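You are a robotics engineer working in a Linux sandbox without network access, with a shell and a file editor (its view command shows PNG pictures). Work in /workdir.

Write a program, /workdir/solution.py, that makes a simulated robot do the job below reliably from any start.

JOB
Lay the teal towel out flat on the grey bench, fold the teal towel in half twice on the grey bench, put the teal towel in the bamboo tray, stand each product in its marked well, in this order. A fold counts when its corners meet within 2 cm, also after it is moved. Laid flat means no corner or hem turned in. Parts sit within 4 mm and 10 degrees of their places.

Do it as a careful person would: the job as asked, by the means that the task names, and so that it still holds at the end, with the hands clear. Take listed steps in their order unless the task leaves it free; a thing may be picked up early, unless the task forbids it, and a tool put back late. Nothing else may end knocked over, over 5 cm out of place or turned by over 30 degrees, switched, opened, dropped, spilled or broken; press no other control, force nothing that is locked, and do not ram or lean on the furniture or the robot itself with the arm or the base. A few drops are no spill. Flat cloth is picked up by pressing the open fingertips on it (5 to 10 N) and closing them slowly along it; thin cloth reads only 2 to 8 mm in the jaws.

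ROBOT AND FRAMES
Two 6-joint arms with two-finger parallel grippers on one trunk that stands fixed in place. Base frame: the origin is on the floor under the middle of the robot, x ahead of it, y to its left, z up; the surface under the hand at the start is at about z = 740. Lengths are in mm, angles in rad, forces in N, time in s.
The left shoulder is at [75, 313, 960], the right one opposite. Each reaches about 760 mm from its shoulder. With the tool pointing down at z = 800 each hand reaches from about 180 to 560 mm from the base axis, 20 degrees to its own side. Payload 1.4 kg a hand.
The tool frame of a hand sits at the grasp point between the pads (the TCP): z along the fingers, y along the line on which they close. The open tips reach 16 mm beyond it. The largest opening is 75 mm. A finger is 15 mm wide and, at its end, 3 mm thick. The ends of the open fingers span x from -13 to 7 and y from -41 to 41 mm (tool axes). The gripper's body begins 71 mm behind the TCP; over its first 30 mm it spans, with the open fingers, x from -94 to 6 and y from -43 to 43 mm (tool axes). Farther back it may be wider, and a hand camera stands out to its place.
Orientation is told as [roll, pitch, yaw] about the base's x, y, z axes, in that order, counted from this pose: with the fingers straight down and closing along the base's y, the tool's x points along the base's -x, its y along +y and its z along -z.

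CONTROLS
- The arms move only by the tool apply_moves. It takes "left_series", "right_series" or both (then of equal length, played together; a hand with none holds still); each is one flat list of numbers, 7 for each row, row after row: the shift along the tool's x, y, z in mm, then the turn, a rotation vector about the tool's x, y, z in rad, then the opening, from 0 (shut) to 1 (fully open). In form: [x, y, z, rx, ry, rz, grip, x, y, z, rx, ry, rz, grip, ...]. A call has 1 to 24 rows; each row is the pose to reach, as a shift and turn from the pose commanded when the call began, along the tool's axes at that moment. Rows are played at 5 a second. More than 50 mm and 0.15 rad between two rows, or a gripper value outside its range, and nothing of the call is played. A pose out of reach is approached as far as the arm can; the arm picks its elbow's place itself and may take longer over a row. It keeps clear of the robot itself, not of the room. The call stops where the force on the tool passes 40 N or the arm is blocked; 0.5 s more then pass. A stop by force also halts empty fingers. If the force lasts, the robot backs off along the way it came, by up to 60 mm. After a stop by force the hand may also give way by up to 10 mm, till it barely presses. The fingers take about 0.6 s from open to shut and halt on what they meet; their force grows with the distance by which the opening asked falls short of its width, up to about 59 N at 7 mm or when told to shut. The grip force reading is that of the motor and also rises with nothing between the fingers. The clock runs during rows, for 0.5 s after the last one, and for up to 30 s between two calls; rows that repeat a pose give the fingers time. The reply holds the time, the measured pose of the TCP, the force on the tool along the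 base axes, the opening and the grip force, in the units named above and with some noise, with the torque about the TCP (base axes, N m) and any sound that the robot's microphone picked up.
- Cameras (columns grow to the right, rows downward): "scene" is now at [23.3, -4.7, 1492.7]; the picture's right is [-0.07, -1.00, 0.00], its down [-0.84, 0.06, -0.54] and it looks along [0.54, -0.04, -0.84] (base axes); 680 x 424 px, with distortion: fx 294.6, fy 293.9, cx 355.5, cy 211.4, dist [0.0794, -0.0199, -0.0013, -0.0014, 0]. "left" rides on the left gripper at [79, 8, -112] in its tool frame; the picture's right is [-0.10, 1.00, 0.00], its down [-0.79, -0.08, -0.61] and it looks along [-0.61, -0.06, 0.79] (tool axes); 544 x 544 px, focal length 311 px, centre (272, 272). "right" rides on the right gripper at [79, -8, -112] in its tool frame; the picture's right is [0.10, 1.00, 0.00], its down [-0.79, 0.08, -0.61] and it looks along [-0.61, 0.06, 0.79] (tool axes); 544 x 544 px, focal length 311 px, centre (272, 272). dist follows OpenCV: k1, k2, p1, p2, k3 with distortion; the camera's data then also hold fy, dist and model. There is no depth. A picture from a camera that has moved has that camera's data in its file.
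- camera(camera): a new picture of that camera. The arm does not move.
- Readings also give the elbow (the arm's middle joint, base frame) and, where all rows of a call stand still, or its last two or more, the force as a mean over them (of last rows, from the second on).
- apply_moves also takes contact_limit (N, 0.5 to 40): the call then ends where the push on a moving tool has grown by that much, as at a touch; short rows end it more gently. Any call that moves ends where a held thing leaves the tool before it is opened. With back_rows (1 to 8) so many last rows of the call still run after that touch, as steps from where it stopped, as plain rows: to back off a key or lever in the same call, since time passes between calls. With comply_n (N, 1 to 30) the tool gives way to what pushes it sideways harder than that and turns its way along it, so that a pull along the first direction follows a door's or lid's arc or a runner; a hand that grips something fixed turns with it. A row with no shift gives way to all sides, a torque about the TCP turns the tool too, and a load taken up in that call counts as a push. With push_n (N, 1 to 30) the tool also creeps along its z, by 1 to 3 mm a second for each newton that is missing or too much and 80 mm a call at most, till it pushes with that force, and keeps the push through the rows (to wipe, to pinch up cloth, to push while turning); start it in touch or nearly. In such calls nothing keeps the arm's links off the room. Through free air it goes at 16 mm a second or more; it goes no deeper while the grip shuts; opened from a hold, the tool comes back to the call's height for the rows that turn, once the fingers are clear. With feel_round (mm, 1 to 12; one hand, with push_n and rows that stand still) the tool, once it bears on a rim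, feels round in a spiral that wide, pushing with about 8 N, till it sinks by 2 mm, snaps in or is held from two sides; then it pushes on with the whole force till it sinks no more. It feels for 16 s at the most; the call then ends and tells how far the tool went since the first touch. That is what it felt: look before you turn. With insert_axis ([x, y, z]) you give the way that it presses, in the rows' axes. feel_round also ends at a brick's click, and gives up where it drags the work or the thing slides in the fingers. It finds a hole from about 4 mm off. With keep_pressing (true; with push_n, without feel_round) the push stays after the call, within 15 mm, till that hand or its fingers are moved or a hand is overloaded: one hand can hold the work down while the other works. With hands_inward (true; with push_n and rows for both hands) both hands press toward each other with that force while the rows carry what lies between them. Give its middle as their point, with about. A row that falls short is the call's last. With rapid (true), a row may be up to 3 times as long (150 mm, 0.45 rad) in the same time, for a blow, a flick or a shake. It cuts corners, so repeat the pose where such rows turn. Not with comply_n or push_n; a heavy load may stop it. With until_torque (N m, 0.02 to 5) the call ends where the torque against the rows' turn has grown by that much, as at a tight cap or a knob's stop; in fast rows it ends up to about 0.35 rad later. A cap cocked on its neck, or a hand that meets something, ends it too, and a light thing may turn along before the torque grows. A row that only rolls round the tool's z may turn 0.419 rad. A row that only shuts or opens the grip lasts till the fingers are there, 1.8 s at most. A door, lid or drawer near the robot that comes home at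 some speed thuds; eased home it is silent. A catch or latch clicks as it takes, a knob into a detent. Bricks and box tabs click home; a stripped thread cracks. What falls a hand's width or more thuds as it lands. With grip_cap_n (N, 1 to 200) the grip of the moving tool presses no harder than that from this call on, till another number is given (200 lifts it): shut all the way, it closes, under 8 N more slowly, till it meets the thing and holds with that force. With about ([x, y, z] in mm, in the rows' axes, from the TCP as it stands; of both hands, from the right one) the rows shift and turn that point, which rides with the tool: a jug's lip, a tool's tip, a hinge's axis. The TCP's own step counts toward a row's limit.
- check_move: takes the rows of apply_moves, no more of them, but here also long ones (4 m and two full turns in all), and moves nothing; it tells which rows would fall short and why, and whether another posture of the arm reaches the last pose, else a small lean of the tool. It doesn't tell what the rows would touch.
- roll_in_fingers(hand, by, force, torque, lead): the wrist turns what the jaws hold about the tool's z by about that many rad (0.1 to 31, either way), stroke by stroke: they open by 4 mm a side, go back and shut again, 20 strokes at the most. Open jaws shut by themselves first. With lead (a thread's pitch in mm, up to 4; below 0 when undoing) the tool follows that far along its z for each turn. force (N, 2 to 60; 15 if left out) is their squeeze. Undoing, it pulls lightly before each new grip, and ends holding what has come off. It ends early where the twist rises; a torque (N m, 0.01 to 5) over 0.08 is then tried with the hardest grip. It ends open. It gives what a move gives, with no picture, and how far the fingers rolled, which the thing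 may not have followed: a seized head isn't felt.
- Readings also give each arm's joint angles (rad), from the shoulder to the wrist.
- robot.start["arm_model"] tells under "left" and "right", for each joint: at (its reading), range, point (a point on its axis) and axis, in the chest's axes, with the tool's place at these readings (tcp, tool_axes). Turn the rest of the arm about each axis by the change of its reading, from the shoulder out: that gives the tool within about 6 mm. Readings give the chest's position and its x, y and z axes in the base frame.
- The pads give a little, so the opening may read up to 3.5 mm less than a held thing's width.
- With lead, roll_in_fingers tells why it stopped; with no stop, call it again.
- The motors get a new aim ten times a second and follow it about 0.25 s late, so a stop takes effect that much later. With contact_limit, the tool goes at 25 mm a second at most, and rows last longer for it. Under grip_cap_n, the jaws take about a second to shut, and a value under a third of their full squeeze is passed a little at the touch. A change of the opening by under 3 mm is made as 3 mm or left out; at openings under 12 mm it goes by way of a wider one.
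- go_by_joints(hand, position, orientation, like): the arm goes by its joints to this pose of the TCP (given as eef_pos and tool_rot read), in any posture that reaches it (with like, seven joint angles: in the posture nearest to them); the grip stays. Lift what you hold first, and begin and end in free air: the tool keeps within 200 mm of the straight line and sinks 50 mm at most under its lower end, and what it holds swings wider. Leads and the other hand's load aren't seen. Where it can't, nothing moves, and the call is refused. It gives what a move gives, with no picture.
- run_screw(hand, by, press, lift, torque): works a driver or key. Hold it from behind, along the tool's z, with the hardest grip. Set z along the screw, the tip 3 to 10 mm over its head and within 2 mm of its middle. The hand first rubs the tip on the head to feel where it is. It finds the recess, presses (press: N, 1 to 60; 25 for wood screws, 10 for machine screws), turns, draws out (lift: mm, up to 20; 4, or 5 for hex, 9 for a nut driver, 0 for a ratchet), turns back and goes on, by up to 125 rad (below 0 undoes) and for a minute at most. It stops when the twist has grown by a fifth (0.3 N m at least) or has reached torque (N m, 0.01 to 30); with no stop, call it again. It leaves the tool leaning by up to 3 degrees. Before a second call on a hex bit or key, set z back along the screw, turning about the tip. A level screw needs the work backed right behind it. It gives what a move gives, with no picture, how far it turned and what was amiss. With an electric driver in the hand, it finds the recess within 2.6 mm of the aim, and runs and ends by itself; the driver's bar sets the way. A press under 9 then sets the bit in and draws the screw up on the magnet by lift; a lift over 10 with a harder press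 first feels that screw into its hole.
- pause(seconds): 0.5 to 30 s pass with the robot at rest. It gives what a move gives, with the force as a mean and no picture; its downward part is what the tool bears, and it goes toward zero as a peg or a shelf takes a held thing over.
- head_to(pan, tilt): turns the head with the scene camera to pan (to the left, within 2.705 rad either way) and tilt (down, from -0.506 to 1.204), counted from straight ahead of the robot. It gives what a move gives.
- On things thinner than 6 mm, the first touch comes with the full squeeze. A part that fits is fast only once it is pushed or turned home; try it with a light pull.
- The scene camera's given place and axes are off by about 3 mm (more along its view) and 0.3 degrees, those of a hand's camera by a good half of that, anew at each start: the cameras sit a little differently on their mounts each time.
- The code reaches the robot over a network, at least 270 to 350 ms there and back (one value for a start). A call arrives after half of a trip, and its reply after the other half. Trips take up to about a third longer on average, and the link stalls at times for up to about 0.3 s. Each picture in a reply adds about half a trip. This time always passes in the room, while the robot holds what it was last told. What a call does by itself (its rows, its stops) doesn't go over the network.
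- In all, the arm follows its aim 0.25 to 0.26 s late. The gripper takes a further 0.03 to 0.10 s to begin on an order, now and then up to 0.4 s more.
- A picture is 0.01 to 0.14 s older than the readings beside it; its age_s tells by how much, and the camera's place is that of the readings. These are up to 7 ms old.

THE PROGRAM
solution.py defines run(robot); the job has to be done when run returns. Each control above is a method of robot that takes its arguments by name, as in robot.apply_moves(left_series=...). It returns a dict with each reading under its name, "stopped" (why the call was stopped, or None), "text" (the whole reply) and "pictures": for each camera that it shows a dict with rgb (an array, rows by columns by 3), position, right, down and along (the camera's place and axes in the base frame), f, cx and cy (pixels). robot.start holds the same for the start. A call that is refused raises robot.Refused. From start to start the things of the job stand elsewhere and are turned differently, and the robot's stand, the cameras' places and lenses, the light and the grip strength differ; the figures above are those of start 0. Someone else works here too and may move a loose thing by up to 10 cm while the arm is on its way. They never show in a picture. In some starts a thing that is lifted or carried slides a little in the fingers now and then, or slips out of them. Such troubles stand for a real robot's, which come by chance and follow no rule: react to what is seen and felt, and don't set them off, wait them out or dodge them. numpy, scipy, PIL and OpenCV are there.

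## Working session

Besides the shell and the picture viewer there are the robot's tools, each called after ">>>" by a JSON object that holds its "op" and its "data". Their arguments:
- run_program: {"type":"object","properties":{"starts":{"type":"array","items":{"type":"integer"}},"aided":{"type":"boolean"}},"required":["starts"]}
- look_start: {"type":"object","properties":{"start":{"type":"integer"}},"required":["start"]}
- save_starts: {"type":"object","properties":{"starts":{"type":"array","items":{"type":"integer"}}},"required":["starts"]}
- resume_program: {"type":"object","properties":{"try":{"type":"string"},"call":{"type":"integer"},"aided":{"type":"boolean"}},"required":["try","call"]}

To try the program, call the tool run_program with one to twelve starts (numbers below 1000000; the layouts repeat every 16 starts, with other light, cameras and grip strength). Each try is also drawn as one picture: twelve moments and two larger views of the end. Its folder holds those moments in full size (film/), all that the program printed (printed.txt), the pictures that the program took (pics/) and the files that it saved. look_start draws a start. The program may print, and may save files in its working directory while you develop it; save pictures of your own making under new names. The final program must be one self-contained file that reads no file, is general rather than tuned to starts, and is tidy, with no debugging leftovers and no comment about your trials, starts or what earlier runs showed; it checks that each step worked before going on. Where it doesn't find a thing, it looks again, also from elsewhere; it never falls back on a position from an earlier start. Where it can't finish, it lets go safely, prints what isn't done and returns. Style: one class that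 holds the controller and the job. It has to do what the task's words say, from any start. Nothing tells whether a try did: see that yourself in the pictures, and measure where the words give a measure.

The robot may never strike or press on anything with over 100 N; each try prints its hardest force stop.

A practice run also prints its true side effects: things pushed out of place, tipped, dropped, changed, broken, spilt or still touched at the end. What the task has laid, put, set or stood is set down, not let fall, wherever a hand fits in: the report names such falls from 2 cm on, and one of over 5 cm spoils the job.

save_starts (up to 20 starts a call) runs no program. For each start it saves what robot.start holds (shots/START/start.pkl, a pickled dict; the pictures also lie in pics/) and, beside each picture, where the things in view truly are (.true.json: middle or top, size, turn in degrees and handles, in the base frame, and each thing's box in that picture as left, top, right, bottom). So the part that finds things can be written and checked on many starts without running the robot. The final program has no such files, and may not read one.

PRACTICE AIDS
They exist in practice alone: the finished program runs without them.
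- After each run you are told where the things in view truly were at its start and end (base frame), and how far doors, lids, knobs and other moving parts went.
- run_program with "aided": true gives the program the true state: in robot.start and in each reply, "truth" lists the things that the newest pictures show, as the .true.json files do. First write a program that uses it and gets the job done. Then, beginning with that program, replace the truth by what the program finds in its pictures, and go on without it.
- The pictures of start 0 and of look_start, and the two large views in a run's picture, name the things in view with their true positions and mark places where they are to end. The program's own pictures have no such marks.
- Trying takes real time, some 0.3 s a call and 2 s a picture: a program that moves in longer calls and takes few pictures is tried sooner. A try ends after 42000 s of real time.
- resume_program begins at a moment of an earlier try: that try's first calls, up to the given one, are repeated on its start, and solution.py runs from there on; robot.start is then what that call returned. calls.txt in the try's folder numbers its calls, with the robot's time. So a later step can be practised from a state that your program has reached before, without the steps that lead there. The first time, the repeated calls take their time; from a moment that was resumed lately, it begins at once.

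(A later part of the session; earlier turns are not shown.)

```bash
cd /workdir && cat src/c_see.py src/d_towel.py; cat dev/x16.py; cat dev/build.py
```

```text
    # -------------------------------------------------------------- pictures

    def look(self, camera):
        """A new picture, white-balanced on the bench, with the camera's true place."""
        picture = self.robot.camera(camera=camera)["pictures"][camera]
        view = {
            "camera": camera,
            "given": (np.array(picture["position"], float),
                      np.array([picture[axis] for axis in ("right", "down", "along")], float).T),
            "focal": np.array([picture["f"], picture.get("fy", picture["f"])]),
            "centre": np.array([picture["cx"], picture["cy"]]) - 0.5,
            "dist": picture.get("dist", [0] * 5),
            "slack": np.zeros(6),
        }
        rgb = np.asarray(picture["rgb"], "f4")
        clear = np.ones(rgb.shape[:2], "u1")
        if camera in HANDS:
            view["read"] = self.read_pose(camera)
        self.aim_camera(view)
        for hand in HANDS:
            for part in self.arm_parts(hand, hand == camera):
                if hand == camera or ((part - view["eye"]) @ view["axes"][:, 2]).min() > 20:
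                    cv2.fillConvexPoly(clear, cv2.convexHull(project(view, part).astype("i4")), 0)
        view["clear"] = clear.astype("f4")
        pixels = project(view, ground(200, 900, -500, 500, BENCH, 8))
        colours = sample(rgb, pixels)[sample(view["clear"], pixels) > 0.99]
        if len(colours) < 20:
            colours = rgb.reshape(-1, 3)
        darkest = colours.min(1)
        view["rgb"] = rgb / np.median(colours[darkest >= 0.8 * np.percentile(darkest, 95)], 0).clip(20)
        return view

    def overlook(self):
        """A picture of the whole bench with the hands out of the way."""
        self.park()
        return self.look("scene")

    def arm_parts(self, hand, own_view):
        """Points whose convex hulls cover the arm; for its own camera only the gripper."""
        p, R = self.pose(hand)
        half = self.gap(hand) / 2
        parts = [[(x, y, z) for x in (12, -96) for y in (-46, 46) for z in (-66, -130)]]
        for side in (-1, 1):
            parts.append([(x, side * (half + y), 17) for x in (6, -8) for y in (-2, 4)]
                         + [(x, side * (half + y), z) for x in (12, -82) for y in (-2, 27) for z in (-48, -72)])
        parts = [np.array(part) @ R.T + p for part in parts]
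        if not own_view:
            joints = [*arm_joints(hand, p, R)[0][1:5], R @ [-44, 0, -110] + p]
            links = [(*pair, 48) for pair in zip(joints, joints[1:])] + [(joints[3], R @ [92, 0, -115] + p, 24)]
            ball = unit(np.indices((3, 3, 3)).reshape(3, -1).T - 1.0)
            parts += [np.r_[a + radius * ball, b + radius * ball] for a, b, radius in links]
        return parts

    def aim_camera(self, view):
        """Set the view's eye and axes from its given place and the calibration, and for a hand its true pose."""
        eye, axes = view["given"]
        camera = view["camera"]
        mount = self.mounts[camera]
        if camera in HANDS:
            p, R = view["read"]
            true_p, true_R = self.true_pose(camera, p, R)
            eye, axes = true_p + true_R @ R.T @ (eye - p), true_R @ R.T @ axes
        view["eye"] = eye + axes @ mount[:3] + view["slack"][:3]
        view["axes"] = turn(view["slack"][3:]) @ axes @ turn(mount[3:])
        if camera in HANDS:
            twist = turn(view["slack"][3:])
            view["tool"] = eye + view["slack"][:3] + twist @ (true_p - eye), twist @ true_R

    # -------------------------------------------------------------- fitting edge models to pictures

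    def trace(self, view, spots, across, span, contrast=None):
        """Search span pixels to each side of these spots for an edge with the given contrast, or with any. Gives
        the edges' pixels, their strengths (0 where there is none), and where the spot is in plain view."""
        step = max(0.5, span / 20)
        offsets = np.arange(-span - 3 * step, span + 3.1 * step, step)
        pixels = spots[:, None] + offsets[:, None] * across[:, None]
        if ("light", step) not in view:
            view["light", step] = cv2.GaussianBlur(view["rgb"] ** 2, (0, 0), 1.4 * step)
        light = sample(view["light", step], pixels)
        clear = sample(view["clear"], pixels) > 0.99
        rise = (light[:, 4:] - light[:, :-4]) * (clear[:, 4:] & clear[:, :-4])[..., None]
        if contrast is None:
            weight = 0.7 / (light[:, 5:-1] + light[:, 1:-5] + 0.03)
            steps = [np.linalg.norm(weight * part, axis=2) for part in (rise[:, :-2], rise[:, 1:-1], rise[:, 2:])]
        else:
            steps = [(contrast[:, None] * part).sum(2) for part in (rise[:, :-2], rise[:, 1:-1], rise[:, 2:])]
        before, peak, after = steps
        offsets, rows = offsets[3:-3], np.arange(len(spots))
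        strong = (peak >= before) & (peak > after) & (peak > 0.05) & (before > 0) & (after > 0)
        best = (strong * np.minimum(peak, 0.6 if contrast is None else 0.3) * (1 - 0.5 * (offsets / span) ** 2)).argmax(1)
        before, peak, after = before[rows, best], peak[rows, best], after[rows, best]
        shift = offsets[best] + step / 2 * (before - after) / np.minimum(before - 2 * peak + after, -1e-6)
        visible = clear[:, len(offsets) // 2 + 3]
        return spots + shift[:, None] * across, peak * (strong[rows, best] & visible), visible

    def match_edges(self, view, name, span):
        """Search for a thing's expected edges; gives points, pixels and directions, and how many are in view."""
        candidates, normals, contrast, coarse = EDGES[name]
        if view["camera"] == "scene":
            span = min(span, 4)
        pose = self.things[name]
        candidates, normals = placed(pose, candidates), placed((0, 0, pose[2]), normals)
        spots = project(view, candidates)
        along = project(view, candidates[:, 0] + 0.1 * np.cross(UP, normals)) - spots[:, 0]
        across = unit(along[:, ::-1] * [1, -1])
        across *= np.sign(((project(view, candidates[:, 0] + 0.1 * normals) - spots[:, 0]) * across).sum(1))[:, None]
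        outermost = np.arange(len(spots)), (spots * across[:, None]).sum(2).argmax(1)
        pixels, strength, visible = self.trace(view, spots[outermost], across, span, contrast)
        visible &= coarse | (span <= 8)
        if name == "bench" and view["camera"] == "scene":
            visible &= normals[:, 0] > -0.5  # the robot's own deck hides the near edge
        found = visible & (strength > 0)
        return candidates[outermost][found], pixels[found], across[found], visible.sum()

    def fit(self, views, names, spans, calibrate=(), still=False, slack=1.0):
        """Fit the named things' edges to the views, by moving the things (unless they are still), each view's
        camera within its slack, and the cameras to calibrate. Gives each view's share of edges that match."""
        hands = [hand for hand in HANDS if hand in calibrate]
        blocks = {name: (self.things[name], np.array([30, 30, 10]) * (1e-5 if still else 1)) for name in names}
        for i, view in enumerate(views):
            blocks[i] = view["slack"], slack * np.repeat([1, 0.003], 3)
        for camera in calibrate:
            blocks["mount", camera] = self.mounts[camera], np.repeat([1.2, 0.002] if camera in HANDS else [2, 0.003], 3)
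        for hand in hands:
            blocks["joints", hand] = self.errors[hand], [0.02, 0.05, 0.06, 0.07, 0.04, 0.04] + [0.015] * 4
        ends = np.cumsum([len(values) for values, _ in blocks.values()])
        columns = {key: slice(end - len(blocks[key][0]), end) for key, end in zip(blocks, ends)}
        prior = np.diag(1 / np.concatenate([sigma for _, sigma in blocks.values()]) ** 2)
        for hand in hands:  # the joints' errors mostly cancel out at the fingertips
            p = np.array([400, 300 * SIDE[hand], 780])
            pivots, axes, shares, _ = arm_joints(hand, p, facing())
            shift = np.cross(axes, p - pivots).T @ shares / 5
            prior[columns["joints", hand], columns["joints", hand]] += shift.T @ shift
        counts = np.zeros((len(views), len(names), 2))
        for span in spans:
            matches = {(i, name): self.match_edges(view, name, span) for i, view in enumerate(views) for name in names}
            for _ in range(3):
                system = prior.copy()
                slope = prior @ np.concatenate([values * (key not in names) for key, (values, _) in blocks.items()])
                steps = {name: self.things[name].copy() for name in names}
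                for (i, name), (points, pixels, across, visible) in matches.items():
                    error, rows = self.edge_errors(views[i], i, name, points, pixels, across, calibrate)
                    jacobian = np.zeros((len(error), len(prior)))
                    for key, part in rows.items():
                        jacobian[:, columns[key]] = part
                    weight = (1 + (error / (0.3 * span)) ** 2) ** -2 / (0.6 * span) ** 2
                    system += jacobian.T @ (jacobian * weight[:, None])
                    slope += jacobian.T @ (weight * error)
                    counts[i, names.index(name)] = (abs(error) < 1).sum(), visible
                change = np.linalg.solve(system, -slope)
                for key, (values, _) in blocks.items():
                    values += change[columns[key]]
                for view in views:
                    self.aim_camera(view)
                for (i, name), (points, *rest) in matches.items():
                    own = placed((0, 0, -steps[name][2]), points - at_height(steps[name], 0))
                    matches[i, name] = placed(self.things[name], own), *rest
        return counts[..., 0].sum(1) / np.maximum(counts[..., 1].sum(1), 40)

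    def lock_on(self, view, names):
        """A first guess at an arm's errors: of several tries, the one whose edges fit its picture best."""
        hand, best = view["camera"], (-1, None)
        for pitch in np.radians([0, -3, 3]):
            for side in np.radians([0, -2.5, 2.5]):
                self.errors[hand][:] = np.r_[-0.45 * side, 0.7 * pitch, -0.9 * pitch, 1.2 * pitch, side, np.zeros(5)]
                self.mounts[hand][:] = view["slack"][:] = 0
                self.aim_camera(view)
                share = self.fit([view], names, (24, 14, 8, 5, 3), [hand], still=True)[0]
                if share > best[0]:
                    best = share, self.errors[hand].copy()
        self.errors[hand][:] = best[1]
        self.mounts[hand][:] = view["slack"][:] = 0
        self.aim_camera(view)
        return best[0]

    def edge_errors(self, view, index, name, points, pixels, across, calibrate):
        """How far the points lie from their edges, in pixels, and how that changes with each block of unknowns."""
        error, *nudged = (((project(view, points + d) - pixels) * across).sum(1)
                          for d in np.vstack([np.zeros(3), 0.01 * np.eye(3)]))
        push = (np.array(nudged) - error).T / 0.01
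        twist = np.cross(points - view["eye"], push)
        spin = np.radians(np.cross(points - at_height(self.things[name], 0), push)[:, 2])
        rows = {name: np.c_[push[:, :2], spin], index: -np.c_[push, twist]}
        camera = view["camera"]
        if camera in calibrate:
            rows["mount", camera] = -np.c_[push @ view["axes"], twist @ view["axes"]]
            if camera in HANDS:
                pivots, axes, shares, _ = arm_joints(camera, *view["read"])
                rows["joints", camera] = -(np.cross(points[:, None] - pivots, push[:, None]) * axes).sum(2) @ shares
        return error, rows

    # -------------------------------------------------------------- finding the furniture

    def find_bench(self, view):
        """The bench's pose, from its far edge and its two side edges."""
        grid = ground(450, 1400, -1000, 1000, BENCH, 4)
        grey = sample(view["rgb"], project(view, grid)).min(2) > 0.5
        grey = cv2.morphologyEx(grey.astype("u1"), cv2.MORPH_OPEN, np.ones((9, 9)))
        outline = max(cv2.findContours(grey, cv2.RETR_EXTERNAL, cv2.CHAIN_APPROX_NONE)[0], key=cv2.contourArea)[:, 0]
        outline = grid[outline[:, 1], outline[:, 0]]
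        best = (0, None)
        for yaw in np.arange(-20, 20.5, 0.5):
            x, y, _ = placed((0, 0, -yaw), outline).T
            xs, ys = np.arange(400, 800, 4), np.arange(-300, 300, 4)
            far = (abs(x - 425 - xs[:, None]) < 8).sum(1)
            sides = (abs(abs(y - ys[:, None]) - 595) < 8).sum(1)
            if far.max() + sides.max() > best[0]:
                centre = placed((0, 0, yaw), [xs[far.argmax()], ys[sides.argmax()], 0])
                best = far.max() + sides.max(), np.array([centre[0], centre[1], yaw])
        return best[1]

    def find_wooden(self, view, name):
        """The pose of the tray or the caddy that fits a level view of the bench best, near the last one if any."""
        scale = 0.4

        def detail(rgb):
            log = np.log(rgb.astype("f4") + 0.06)
            layers = np.dstack([log.mean(2), 1.5 * (log[..., 0] - log[..., 1]), 1.5 * (log[..., 2] - log[..., 1])])
            wide = 12 if name == "caddy" else 30
            return cv2.GaussianBlur(layers, (0, 0), 2 * scale) - cv2.GaussianBlur(layers, (0, 0), wide * scale)

        size = 270 if name == "caddy" else 370
        window = (100, 1000, -750, 650)
        if name in self.things:
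            window = self.things[name][[0, 0, 1, 1]] + np.array([-1, 1, -1, 1]) * (size / 2 + 115)
        grid = ground(*window, CADDY_TOP, 1 / scale)
        level = detail(sample(view["rgb"], project(view, grid), 0.8))
        patch = ground(-size / 2, size / 2, -size / 2, size / 2, 0, 1 / scale)
        best = (-1, None)
        for yaw in range(0, 360 if name == "caddy" else 90, 5):
            x, y, _ = np.moveaxis(placed((0, 0, -yaw), patch), -1, 0)
            model = np.full(patch.shape, 0.9)
            model[(abs(x) < 100) & (abs(y) < 65) if name == "caddy" else np.maximum(abs(x), abs(y)) < 120] = WOOD
            for well_x, well_y, radius, colour in WELLS.values() if name == "caddy" else ():
                model[np.hypot(x - well_x, y - well_y) < radius] = WOOD / 2
                model[(abs(x - well_x) < 25.5) & (abs(y - label_row(well_y)) < 6)] = colour
            _, score, _, (column, row) = cv2.minMaxLoc(cv2.matchTemplate(level, detail(model), cv2.TM_CCORR_NORMED))
            if score > best[0]:
                best = score, np.array([*(grid[row, column, :2] + size / 2), yaw], float)
        return best[1]

    # -------------------------------------------------------------- calibrating

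    def viewpoint(self, hand, target, distance, yaw=0, tilt=20, roll=0):
        """A pose from which the hand's camera sees the target clear of the fingers; yaw counts from the arm."""
        R = facing(bearing(target - arm_base(hand)) + yaw, tilt, roll)
        return target - R @ (distance * np.array([-0.22, 0, 0.975]) + [79, 8 * SIDE[hand], -112]), R

    def survey(self, names=("tray", "caddy")):
        """Find the tray or the caddy in the scene camera's picture, if need be with the head turned aside."""
        def fits(name):
            return name in self.things and self.fit([view], [name], (4, 4, 2))[0] > 0.45

        pan, tilt = self.head
        known = {name: pose.copy() for name, pose in self.things.items()}
        for aside in (0, 0.3, -0.3):
            if aside:
                self.reading = self.robot.head_to(pan=pan + aside, tilt=tilt)
            view = self.overlook()
            if "bench" not in self.things:
                known["bench"] = self.things["bench"] = self.find_bench(view)
            for name in names:
                if not fits(name):
                    self.things[name] = self.find_wooden(view, name)
            missing = [name for name in names if not fits(name)]
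            if not missing:
                break
            self.things = {name: pose.copy() for name, pose in known.items()}
        if aside:
            self.reading = self.robot.head_to(pan=pan, tilt=tilt)
        if missing:
            raise Unfinished(f"the {missing[0]} isn't to be seen")
        return view

    def calibrate(self):
        """Measure both arms' errors and the cameras' mounts from a few pictures of the furniture."""
        views = [self.survey()]
        self.fit(views, FURNITURE, (4, 4, 2))
        targets = {"left": at_height(self.things["caddy"], 760), "right": at_height(self.things["tray"], 760)}
        angles = {"left": [(340, 0, 35, 0), (280, -60, 20, 30), (280, 60, 20, -30)],
                  "right": [(330, 0, 10, 0), (300, 80, 10, -20), (320, -40, 20, 20)]}
        for i in range(3):
            self.travel({hand: self.viewpoint(hand, targets[hand], *angles[hand][i]) for hand in HANDS})
            for hand in HANDS:
                views.append(self.look(hand))
                if i == 0:
                    self.lock_on(views[-1], FURNITURE)
        return self.fit(views, FURNITURE, (14, 8, 5, 3, 2, 2), HANDS + ("scene",))

    # -------------------------------------------------------------- seeing the towel

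    def towel_outline(self, view, z=CLOTH - 1, folded=False):
        """The towel's outline at height z, anticlockwise in steps of 1 mm, and which of it is in plain view."""
        light = cv2.GaussianBlur(view["rgb"], (0, 0), 0.7) ** 2
        grid = ground(160, 900, -680, 520, z, 1.0)
        pixels = project(view, grid)
        red, green, blue = np.moveaxis(sample(light, pixels), -1, 0)
        clear = sample(view["clear"], pixels) > 0.99
        teal, sheen = ((green > ratio * red + 0.01) & (blue > 0.53 * green) & (blue < 1.4 * green) & clear
                       for ratio in (1.75, 1.2 if folded else 1.75))
        teal = cv2.morphologyEx(teal.astype("u1"), cv2.MORPH_OPEN, np.ones((3, 3)))
        teal = cv2.morphologyEx(teal, cv2.MORPH_CLOSE, np.ones((41, 41))) & sheen  # cloth seen aslant looks pale
        outlines = cv2.findContours(teal, cv2.RETR_EXTERNAL, cv2.CHAIN_APPROX_NONE)[0]
        if not outlines or max(map(cv2.contourArea, outlines)) < 400:
            return None, None
        cells = max(outlines, key=cv2.contourArea)[::-1, 0]
        plain = cv2.erode(clear.astype("u1"), np.ones((7, 7)))[cells[:, 1], cells[:, 0]]
        points = gaussian_filter1d(grid[cells[:, 1], cells[:, 0]], 1.5, axis=0, mode="wrap")
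        run = np.r_[0, np.linalg.norm(np.diff(points, axis=0), axis=1).cumsum()]
        steps = np.arange(0, run[-1])
        return np.array([np.interp(steps, run, column) for column in points.T]).T, np.interp(steps, run, plain) > 0.5

    def towel_corners(self, view, z=CLOTH - 1, folded=False):
        """The outline's corners as (point, inward bearing, merit), the most like a free corner of the towel first."""
        outline, plain = self.towel_outline(view, z, folded)
        if outline is None:
            return []
        ahead, behind = (unit(np.roll(outline, n, 0) - outline) for n in (-18, 18))
        bend = np.degrees(np.arctan2(np.cross(ahead, behind)[:, 2], (ahead * behind).sum(1))) % 360
        corners = []
        for i in np.flatnonzero((bend == minimum_filter1d(bend, 25, mode="wrap")) & (bend < 140)):
            sides, lengths = [], []
            for way in (1, -1):
                index = (i + way * np.arange(5, 70)) % len(outline)
                seen = outline[index[:np.r_[plain[index], False].argmin()]]
                if len(seen) >= 10:
                    middle = seen[:20].mean(0)
                    along = np.linalg.svd(seen[:20] - middle)[2][0]
                    along *= np.sign(along @ (middle - outline[i]))
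                    sides.append((middle, along))
                    lengths.append(np.r_[abs(np.cross(along, seen - middle)[:, 2]) < 3, False].argmin())
            if len(sides) == 2:
                (a, u), (b, v) = sides
                angle = (bearing(v) - bearing(u)) % 360
                point = a + u * np.cross(b - a, v)[2] / np.cross(u, v)[2] if 30 < angle < 150 else outline[i]
                blunt = np.linalg.norm(outline - point, axis=1).min()
                merit = min(lengths) / 2 - 0.7 * max(0, abs(angle - 90) - 8) - 5 * max(0, blunt - 3)
                corners.append((point if blunt < 8 else outline[i], bearing(u) + angle / 2, merit))
        return sorted(corners, key=lambda corner: -corner[2])

    def towel_quad(self, view, layers=1):
        """The outline's four outermost points (near right, far right, far left, near left), the lengths of the
        sides that start at them, and the outline's share of the open towel's area."""
        outline, _ = self.towel_outline(view, BENCH + 4 * min(layers, 3))
        if outline is None:
            raise Unfinished("the towel isn't to be seen")
        angle = (cv2.minAreaRect(outline[:, :2].astype("f4"))[2] + 45) % 90 - 45
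        quad = np.array([outline[(outline @ heading(angle + a)).argmax()] for a in (-135, -45, 45, 135)])
        sides = np.linalg.norm(quad - np.roll(quad, -1, 0), axis=1)
        return quad, sides, cv2.contourArea(outline[:, :2].astype("f4")) / TOWEL ** 2

    def towel_end(self, view, near, outward, across, height):
        """Where the towel's side, seen from beside it, ends in the outward direction; None if not near the point.
        The end is measured in a plane that faces the camera, so that its height matters little."""
        outline, plain = self.towel_outline(view, BENCH + 2, True)
        if outline is None:
            return None
        axes, origin = np.array([outward, across, UP]), at_height(near, BENCH)
        points, eye = (outline - origin) @ axes.T, axes @ (view["eye"] - origin)
        end = 0
        for window in (70, 32):
            side = points[abs(points[:, 0] - end + window) < window / 2, 1].min(initial=99)
            sight = np.array([0, side - eye[1], height - eye[2]])
            profile = eye + (points - eye) * ((sight @ sight) / ((points - eye) @ sight))[:, None]
            reach = np.where(np.hypot(profile[:, 1] - side, profile[:, 2] - height) < 16, profile[:, 0], -999)
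            end = reach.max()
        return near + end * outward + side * across if np.hypot(end, side) < 60 and plain[reach.argmax()] else None

ORD={}
def fmt(x): return str(np.round(x).astype(int).tolist()).replace(' ','')
def tw(j,s,tag,n=1):
    v=j.overlook(); t=s.truth['teal towel']; c=np.array(t['own_corners']); q,L,a=j.towel_quad(v,n); s.mark(tag)
    s.p('TW',tag,q.round().tolist(),L.round(),a,c.tolist())
    if tag=='smooth': print(t['lies_open'],int(j.reading['clock']),end=' | '); return q,a
    if tag=='f1':
        r=np.argsort(c[:,1]); R=sorted(r[:2],key=lambda i:c[i,2]); Lf=sorted(r[2:],key=lambda i:c[i,2]); ORD['o']=[R[0],R[1],Lf[1],Lf[0]]
    A,B,C,D=c[ORD['o']]
    if tag=='turned': return q,a
    if tag in('f1','turned'):
        u=unit(at_height(A+B-C-D,0)); w=np.cross(u,UP); F=np.array([u,w]).T   # u: out of the near end, w: out of the open side
        print(tag,fmt([(B-A)@F,(C-D)@F*[-1,1]]),end=' | ')
    else:
        yaw=(cv2.minAreaRect(q[:,:2].astype('f4'))[2]+45)%90-45; F=np.array([-heading(yaw),heading(yaw+90)]).T
        print(tag,fmt(np.array([B-A,C-A,D-A])@F),int(np.linalg.norm(c[:,None,:2]-c[:,:2],axis=-1).max()),end=' | ')
    return q,a
def peek(j,s,spots,tag):
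    """spots: hand -> (point, yaw, tilt)"""
    poses={}
    for h,(p,yaw,tilt) in spots.items():
        R=facing(yaw,tilt); t=p-R@(180*np.array([-0.22,0,0.975])+[79,8*SIDE[h],-112]); poses[h]=(t+TIP*R[:,2],R)
    j.travel(j.station(poses),opening=OPEN) if j.pose(next(iter(spots)))[0][2]>900 else j.carry([poses])
    for h in spots: j.look(h); s.p('PEEK',tag,h,s.n)
def cycle(j,s):
    q,a=tw(j,s,'smooth')
    if not j.fold(q,1): print('nofold')
    q,a=tw(j,s,'f1',2)
    if a>.6: return
    peek(j,s,{'right':(q[0]+8*UP,90,-10),'left':(q[3]+8*UP,-90,-10)},'f1')
    j.park(['left'])
    c=at_height(q.mean(0),749); a=bearing(q[2]+q[3]-q[0]-q[1])-90; j.slide('right',(c,a+88),(np.array([348,j.lane-45,749.]),-10))
    q,a=tw(j,s,'turned',2)
    if not j.fold(q,2): print('nofold')
    q,a=tw(j,s,'f2',3)
    if a>.32: return
    j.stroke(q); q,a=tw(j,s,'stroked',3)
    tray=j.things['tray']; yaw=(tray[2]+45)%90-45; a=bearing(q[1]+q[2]-q[0]-q[3])
    spot=np.array([np.clip(tray[0]-(j.lane+10-tray[1])*np.tan(np.radians(yaw)),330,430),j.lane+10,757])
    j.slide('right',(at_height(q.mean(0),757),a+30),(spot,0.8*yaw+30)); q,a=tw(j,s,'slid',3)
    j.put_in_tray(q); q,a=tw(j,s,'tray',4)
    c=q[np.argmax(q@heading(yaw+135))]
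    for y,t in((-30,-10),(-45,25)): peek(j,s,{'right':(c+10*UP,y+yaw,t)},'tray')
    return at_height(c,757),bearing(q.mean(0)-c),0
def main(j,s):
    s.p('cal',j.calibrate().round(2).tolist(),j.things); j.lane=j.find_lane(j.overlook()); s.p('lane',j.lane); s.mark('cal')
    over=j.overlook
    def guard():
        if j.reading['clock']>640: raise RuntimeError('long')
        return over()
    j.lay_flat(); c=cycle(j,s); print(int(j.reading['clock']))
    if c: j.spread(c,True)
    j.overlook=guard; s.mark=lambda t:0
    j.lay_flat(); del j.overlook; cycle(j,s)
"build.py EXPERIMENT [RUNPREFIX MARK] -> solution.py"
import sys,glob,pickle
src=''.join(open(f).read() for f in sorted(glob.glob('/workdir/src/*.py')))
if len(sys.argv)>1:
    S=[]
    for pre,mark in zip(sys.argv[2::2],sys.argv[3::2]):
        for d in sorted(glob.glob(f'/workdir/runs/{pre}*')):
            try: st=pickle.load(open(d+'/states.pkl','rb')).get(mark)
            except Exception: continue
            if st:
                calls={int(l.split()[0]):l for l in open(d+'/calls.txt') if l[0].isdigit()}; n=st[0]
                while 'camera' in calls.get(n,''): n-=1
                S.append((n,st[1],d.split('/')[-1])); print(d.split('/')[-1],n,end='; ')
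    src+=f'\nSTATES={S!r}\n'+open('/workdir/dev/dbg.py').read()+open(f'/workdir/dev/{sys.argv[1]}.py').read()
compile(src,'s','exec'); open('/workdir/solution.py','w').write(src)
```

```bash
cd /workdir && cat dev/dbg.py dev/x17.py dev/x14.py; cat dev/grid.py; cat tmp/tr.py; cat dev/peeks.py; ls runs | tail -30
```

```text
import pickle, time, traceback
np.set_printoptions(suppress=True,linewidth=220,precision=1)
class Spy:
    def __init__(s,robot): s.r=robot; s.start=robot.start; s.Refused=robot.Refused; s.log=[]; s.n=0; s.truth={}; s.job=None; s.out=open('out.txt','w'); s.states={}; s.t0=time.time()
    def p(s,*a): print(*a,file=s.out,flush=True)
    def __getattr__(s,name):
        def f(**k):
            import sys
            fr=sys._getframe(1); where=[]
            while fr and len(where)<7: where.append(fr.f_code.co_name); fr=fr.f_back
            where=[w for w in where if w not in('play','move','f','run','main','<module>','<dictcomp>','<listcomp>')][:3]
            r=getattr(s.r,name)(**k); s.n+=1; j=s.job
            s.log.append((name,k,r,j and pickle.dumps((j.errors,j.mounts,j.things,j.products)),where,s.n))
            for t in r.get('truth',[]): s.truth[t['name']]=t
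            if name=='camera':
                t={t['name']:t for t in r.get('truth',[])}.get('teal towel')
                s.p(s.n,'cam',k['camera'],'/'.join(where),*([np.array(t['own_corners']).astype(int).tolist(),t['top_z'],t['lies_open']] if t and SHOW_TOWEL else []))
            if name=='apply_moves' and j:
                old=j.reading; j.reading=r
                x=[l for l in r['text'].split('\n') if l and not l.startswith(('left_','right_','clock','chest','head','left joints','right joints','stops so far'))]
                for h in HANDS:
                    if h+'_series' in k:
                        p,R=j.pose(h); q,Q=j.aim(h)
                        s.p(s.n,r['clock'],'/'.join(where),h[0],'tips',j.tips(h),'err',p-q,np.degrees(rotvec(R@Q.T)),'F',r[h+'_contact_force'],'gap',r[h+'_finger_gap'])
                if x: s.p('     >>',x)
                j.reading=old
            return r
        return f
    def mark(s,tag):
        j=s.job; s.states[tag]=(s.n,pickle.dumps({k:v for k,v in j.__dict__.items() if k!='robot'})); s.p('==== MARK',tag,s.n,j.reading.get('clock'),round(time.time()-s.t0))
    def save(s):
        pickle.dump((s.start,s.log),open('log.pkl','wb')); pickle.dump(s.states,open('states.pkl','wb'))
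SHOW_TOWEL=True
def run(robot):
    spy=Spy(robot); global STATE; STATE=None
    if STATES and robot.start.get('clock',1)>0:
        def far(st):
            r=pickle.loads(st[1])['reading']
            if 'left_eef_pos' in robot.start: return sum(np.abs(np.array(r[k])-robot.start[k]).sum() for k in('left_eef_pos','right_eef_pos','clock'))
            return np.abs(np.array(next(iter(robot.start['pictures'].values()))['position'])-pickle.loads(st[1]).get('_eye',0)).sum()
        STATE=min(STATES,key=far); spy.p('RESUME',STATE[2],far(STATE),list(robot.start)[:8])
    if STATE:
        j=Job.__new__(Job); j.__dict__.update(pickle.loads(STATE[1])); j.robot=spy; spy.n=STATE[0]
    else: j=Job(spy)
    spy.job=j
    try: main(j,spy)
    except Exception as e: print('EXC',repr(e)[:150]); spy.p(traceback.format_exc())
    spy.save()
def st(j,s,tag):
    v=j.overlook(); t=s.truth['teal towel']; c=np.array(t['own_corners']); q,L,a=j.towel_quad(v)
    d=np.linalg.norm(q[:,None,:2]-c[:,:2],axis=-1).min(1)
    print(tag,int(100*a),'/'.join(str(int(x)) for x in d if 1) if d.max()>9 else 'ok',end=' | '); return q,a
def main(j,s):
    j.calibrate(); j.lane=j.find_lane(j.overlook()); s.mark('cal')
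    cs=j.towel_corners(j.overlook()); j.spread(max(cs,key=lambda c:c[2]-abs(wrapped(c[1]-10))/12),False)
    q,a=st(j,s,'spread')
    for far in (False,True,False,True):
        if a<.55: break
        j.redrape(q,far); q,a=st(j,s,'FAR' if far else 'NEAR')
        if a>.7 and far: j.smooth(q); q,a=st(j,s,'s')
SHOW_TOWEL=False
def tru(s,name):
    t=next(t for k,t in s.truth.items() if 'small '+name in k); c=s.truth['facial caddy']
    return np.array(t['centre'])-placed([*c['centre'][:2],c['yaw']],(*WELLS[name][:2],CADDY_TOP+SHAPES[name][1]/2)),t['tilt']
def hooks(j,s):
    def note(name,off=None,axis=None,held=None,share=None,slack=None):
        t,tilt=tru(s,name)
        if off is None: s.p('PLUNGE',t,tilt); s.__dict__['tries']=s.__dict__.get('tries',0)+1; return
        mid=off+SHAPES[name][1]/2*(axis-UP)
        s.p('NOTE',name,'foot',off,'true',t,'ERR',mid-t,'tilt',round(np.degrees(np.arccos(min(1,axis[2]))),1),tilt,'held',held[:3],round(share,2),slack[:3],np.degrees(slack[3:]),j.things['caddy'])
    def found(name,pose,scores):
        t=next(t for k,t in s.truth.items() if 'small '+name in k)
        s.p('FOUND',name,pose[:3]-t['centre'],round(np.degrees(np.arccos(pose[5]))),t['tilt'],scores.round(2).tolist())
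    def done(name,tilt,ok):
        t,a=tru(s,name); good=abs(t[2]+14)<2 and a<5
        print(name[:2],s.__dict__.pop('tries',0),*([] if ok and good else [ok,t.round(),a]),end='|'); s.mark('done '+name)
        if j.reading['clock']>700: raise RuntimeError('long')
    s.__dict__.update(note=note,found=found,done=done)
def main(j,s):
    hooks(j,s)
    if not STATE:
        s.p('cal',j.calibrate().round(2).tolist(),j.things); j.lane=j.find_lane(j.overlook()); s.mark('cal')
    j.stand_products(); j.park(); print('END',int(j.reading['clock']))
"grid.py RUN what[,what] : rectified scene pictures of all starts of a run; what = index into the scene views"
exec(open('/workdir/dev/off.py').read())
def load(d):
    st,log=pickle.load(open(d+'/log.pkl','rb')); f=Fake(st); j=Job(Fake({"head pan, tilt":[0,1],**next(q[2] for q in log if "left_eef_pos" in q[2])})); j.robot=f
    if 'left_eef_pos' in st: j.reading=st
    return j,f,log
def views(d,cams=('scene','left','right'),sel=None):
    j,f,log=load(d); V=[]
    for n,k,r,state,where,i in log:
        if 'left_eef_pos' in r: j.reading=r
        if n=='camera' and k['camera'] in cams and (sel is None or sel(i,where)):
            j.errors,j.mounts,j.things,j.products=pickle.loads(state); f.nxt=r; v=j.look(k['camera']); v.update(n=i,where=where,truth={t['name']:t for t in r.get('truth',[])},reading=j.reading,state=state); V.append(v)
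    return j,V
def level(v,box=(160,620,-290,170),lane=0,k=1.):
    g=ground(box[0],box[1],box[2]+lane,box[3]+lane,744,k); im=(sample(v['rgb'],project(v,g))[...,::-1]*190).clip(0,255).astype('u1'); im=np.rot90(im.transpose(1,0,2),2).copy()
    px=lambda q:(int(im.shape[1]-1-(q[1]-g[0,0,1])/k),int(im.shape[0]-1-(q[0]-g[0,0,0])/k))
    for q in v['truth'].get('teal towel',{}).get('own_corners',[]): cv2.circle(im,px(q),3,(0,0,255),-1)
    return im,px
if __name__=='__main__':
    ims=[]; idx=[int(a) for a in sys.argv[2].split(',')]
    for d in sorted(glob.glob(f'/workdir/runs/{sys.argv[1]}*')):
        j,V=views(d,('scene',))
        for i in idx:
            if -len(V)<=i<len(V):
                v=V[i]; t=v['truth'].get('teal towel'); y=t['centre'][1]+60 if t else 0; im,_=level(v,lane=y)
                cv2.putText(im,f"{d.split('start')[1]} #{v['n']} {t and t['lies_open']}",(4,22),0,.8,(0,0,0),2); ims.append(im)
    sheet(ims,int(sys.argv[3]) if len(sys.argv)>3 else 4,S=int(sys.argv[4]) if len(sys.argv)>4 else 300)
import sys,pickle,glob,numpy as np
np.set_printoptions(suppress=True,linewidth=220)
for d in sorted(glob.glob(f'/workdir/runs/{sys.argv[1]}*')):
    st,log=pickle.load(open(d+'/log.pkl','rb')); out=[]; prev=None; last=None
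    for n,k,r,state,where,i in log:
        t={t['name']:t for t in r.get('truth',[])}.get('teal towel')
        if not t: continue
        c=np.array(t['own_corners'])
        inn='put_in_tray' in where or (prev and where[-1] in('take_edge','let_go','pinch','rise') )
        if inn:
            if not prev: order=np.argsort(last[:,2]); c0=last[order]; out.append(f'\n{d[-2:]}')
            cc=c[order]
            if n=='apply_moves' and where[0]!='travel' and 'travel' not in where: out.append(f"{where[0][:5]}/{where[1][:5]} g{r['right_finger_gap']} A{(cc[0]-c0[0])[:2].astype(int)} {((cc[1:]-cc[0])-(c0[1:]-c0[0]))[:,1].astype(int)}")
        prev=inn; last=c
    print(' | '.join(out),end='')
"peeks.py RUN TAG starts cols size: crops round the corner"
import sys,re
exec(open('/workdir/dev/grid.py').read().split("if __name__")[0])
def peeks(d,tag):
    ns=[int(m) for m in re.findall(r'^PEEK %s \w+ (\d+)'%tag,open(d+'/out.txt').read(),re.M)]
    return views(d,('left','right'),lambda i,w:i in ns)
if __name__=='__main__':
    ims=[]
    for s in sys.argv[3].split(','):
        j,V=peeks(f'/workdir/runs/{sys.argv[1]}_start{s}',sys.argv[2])
        for v in V:
            c=np.array(v['truth']['teal towel']['own_corners']); 
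            if sys.argv[2]=='f1': c=c[np.argsort(c[:,1]*(1 if v['camera']=='right' else -1))[:2]]
            c=c[np.argsort(c[:,2])]; px=project(v,c); m=np.median(px,0).astype(int).clip(70,474); S=int(sys.argv[5]); k=S/140
            im=cv2.resize((v['rgb'][m[1]-70:m[1]+70,m[0]-70:m[0]+70,::-1]*230).clip(0,255).astype('u1'),(S,S),interpolation=cv2.INTER_CUBIC)
            for p,col in zip(px,[(0,0,255),(0,200,255),(255,0,0),(255,0,255)]): cv2.circle(im,tuple(((p-m+70.5)*k).astype(int).tolist()),2,col,-1)
            cv2.putText(im,s,(3,16),0,.6,(0,0,0),2); ims.append(im)
    sheet(ims,int(sys.argv[4]),S=int(sys.argv[5]))
062_start18
062_start19
062_start20
062_start21
062_start22
062_start25
062_start27
062_start29
062_start30
062_start31
063_start64
063_start65
063_start66
063_start67
063_start68
063_start70
063_start72
063_start73
063_start74
063_start76
063_start77
063_start79
064_start80
064_start81
064_start83
064_start84
064_start87
064_start89
064_start92
064_start93
```

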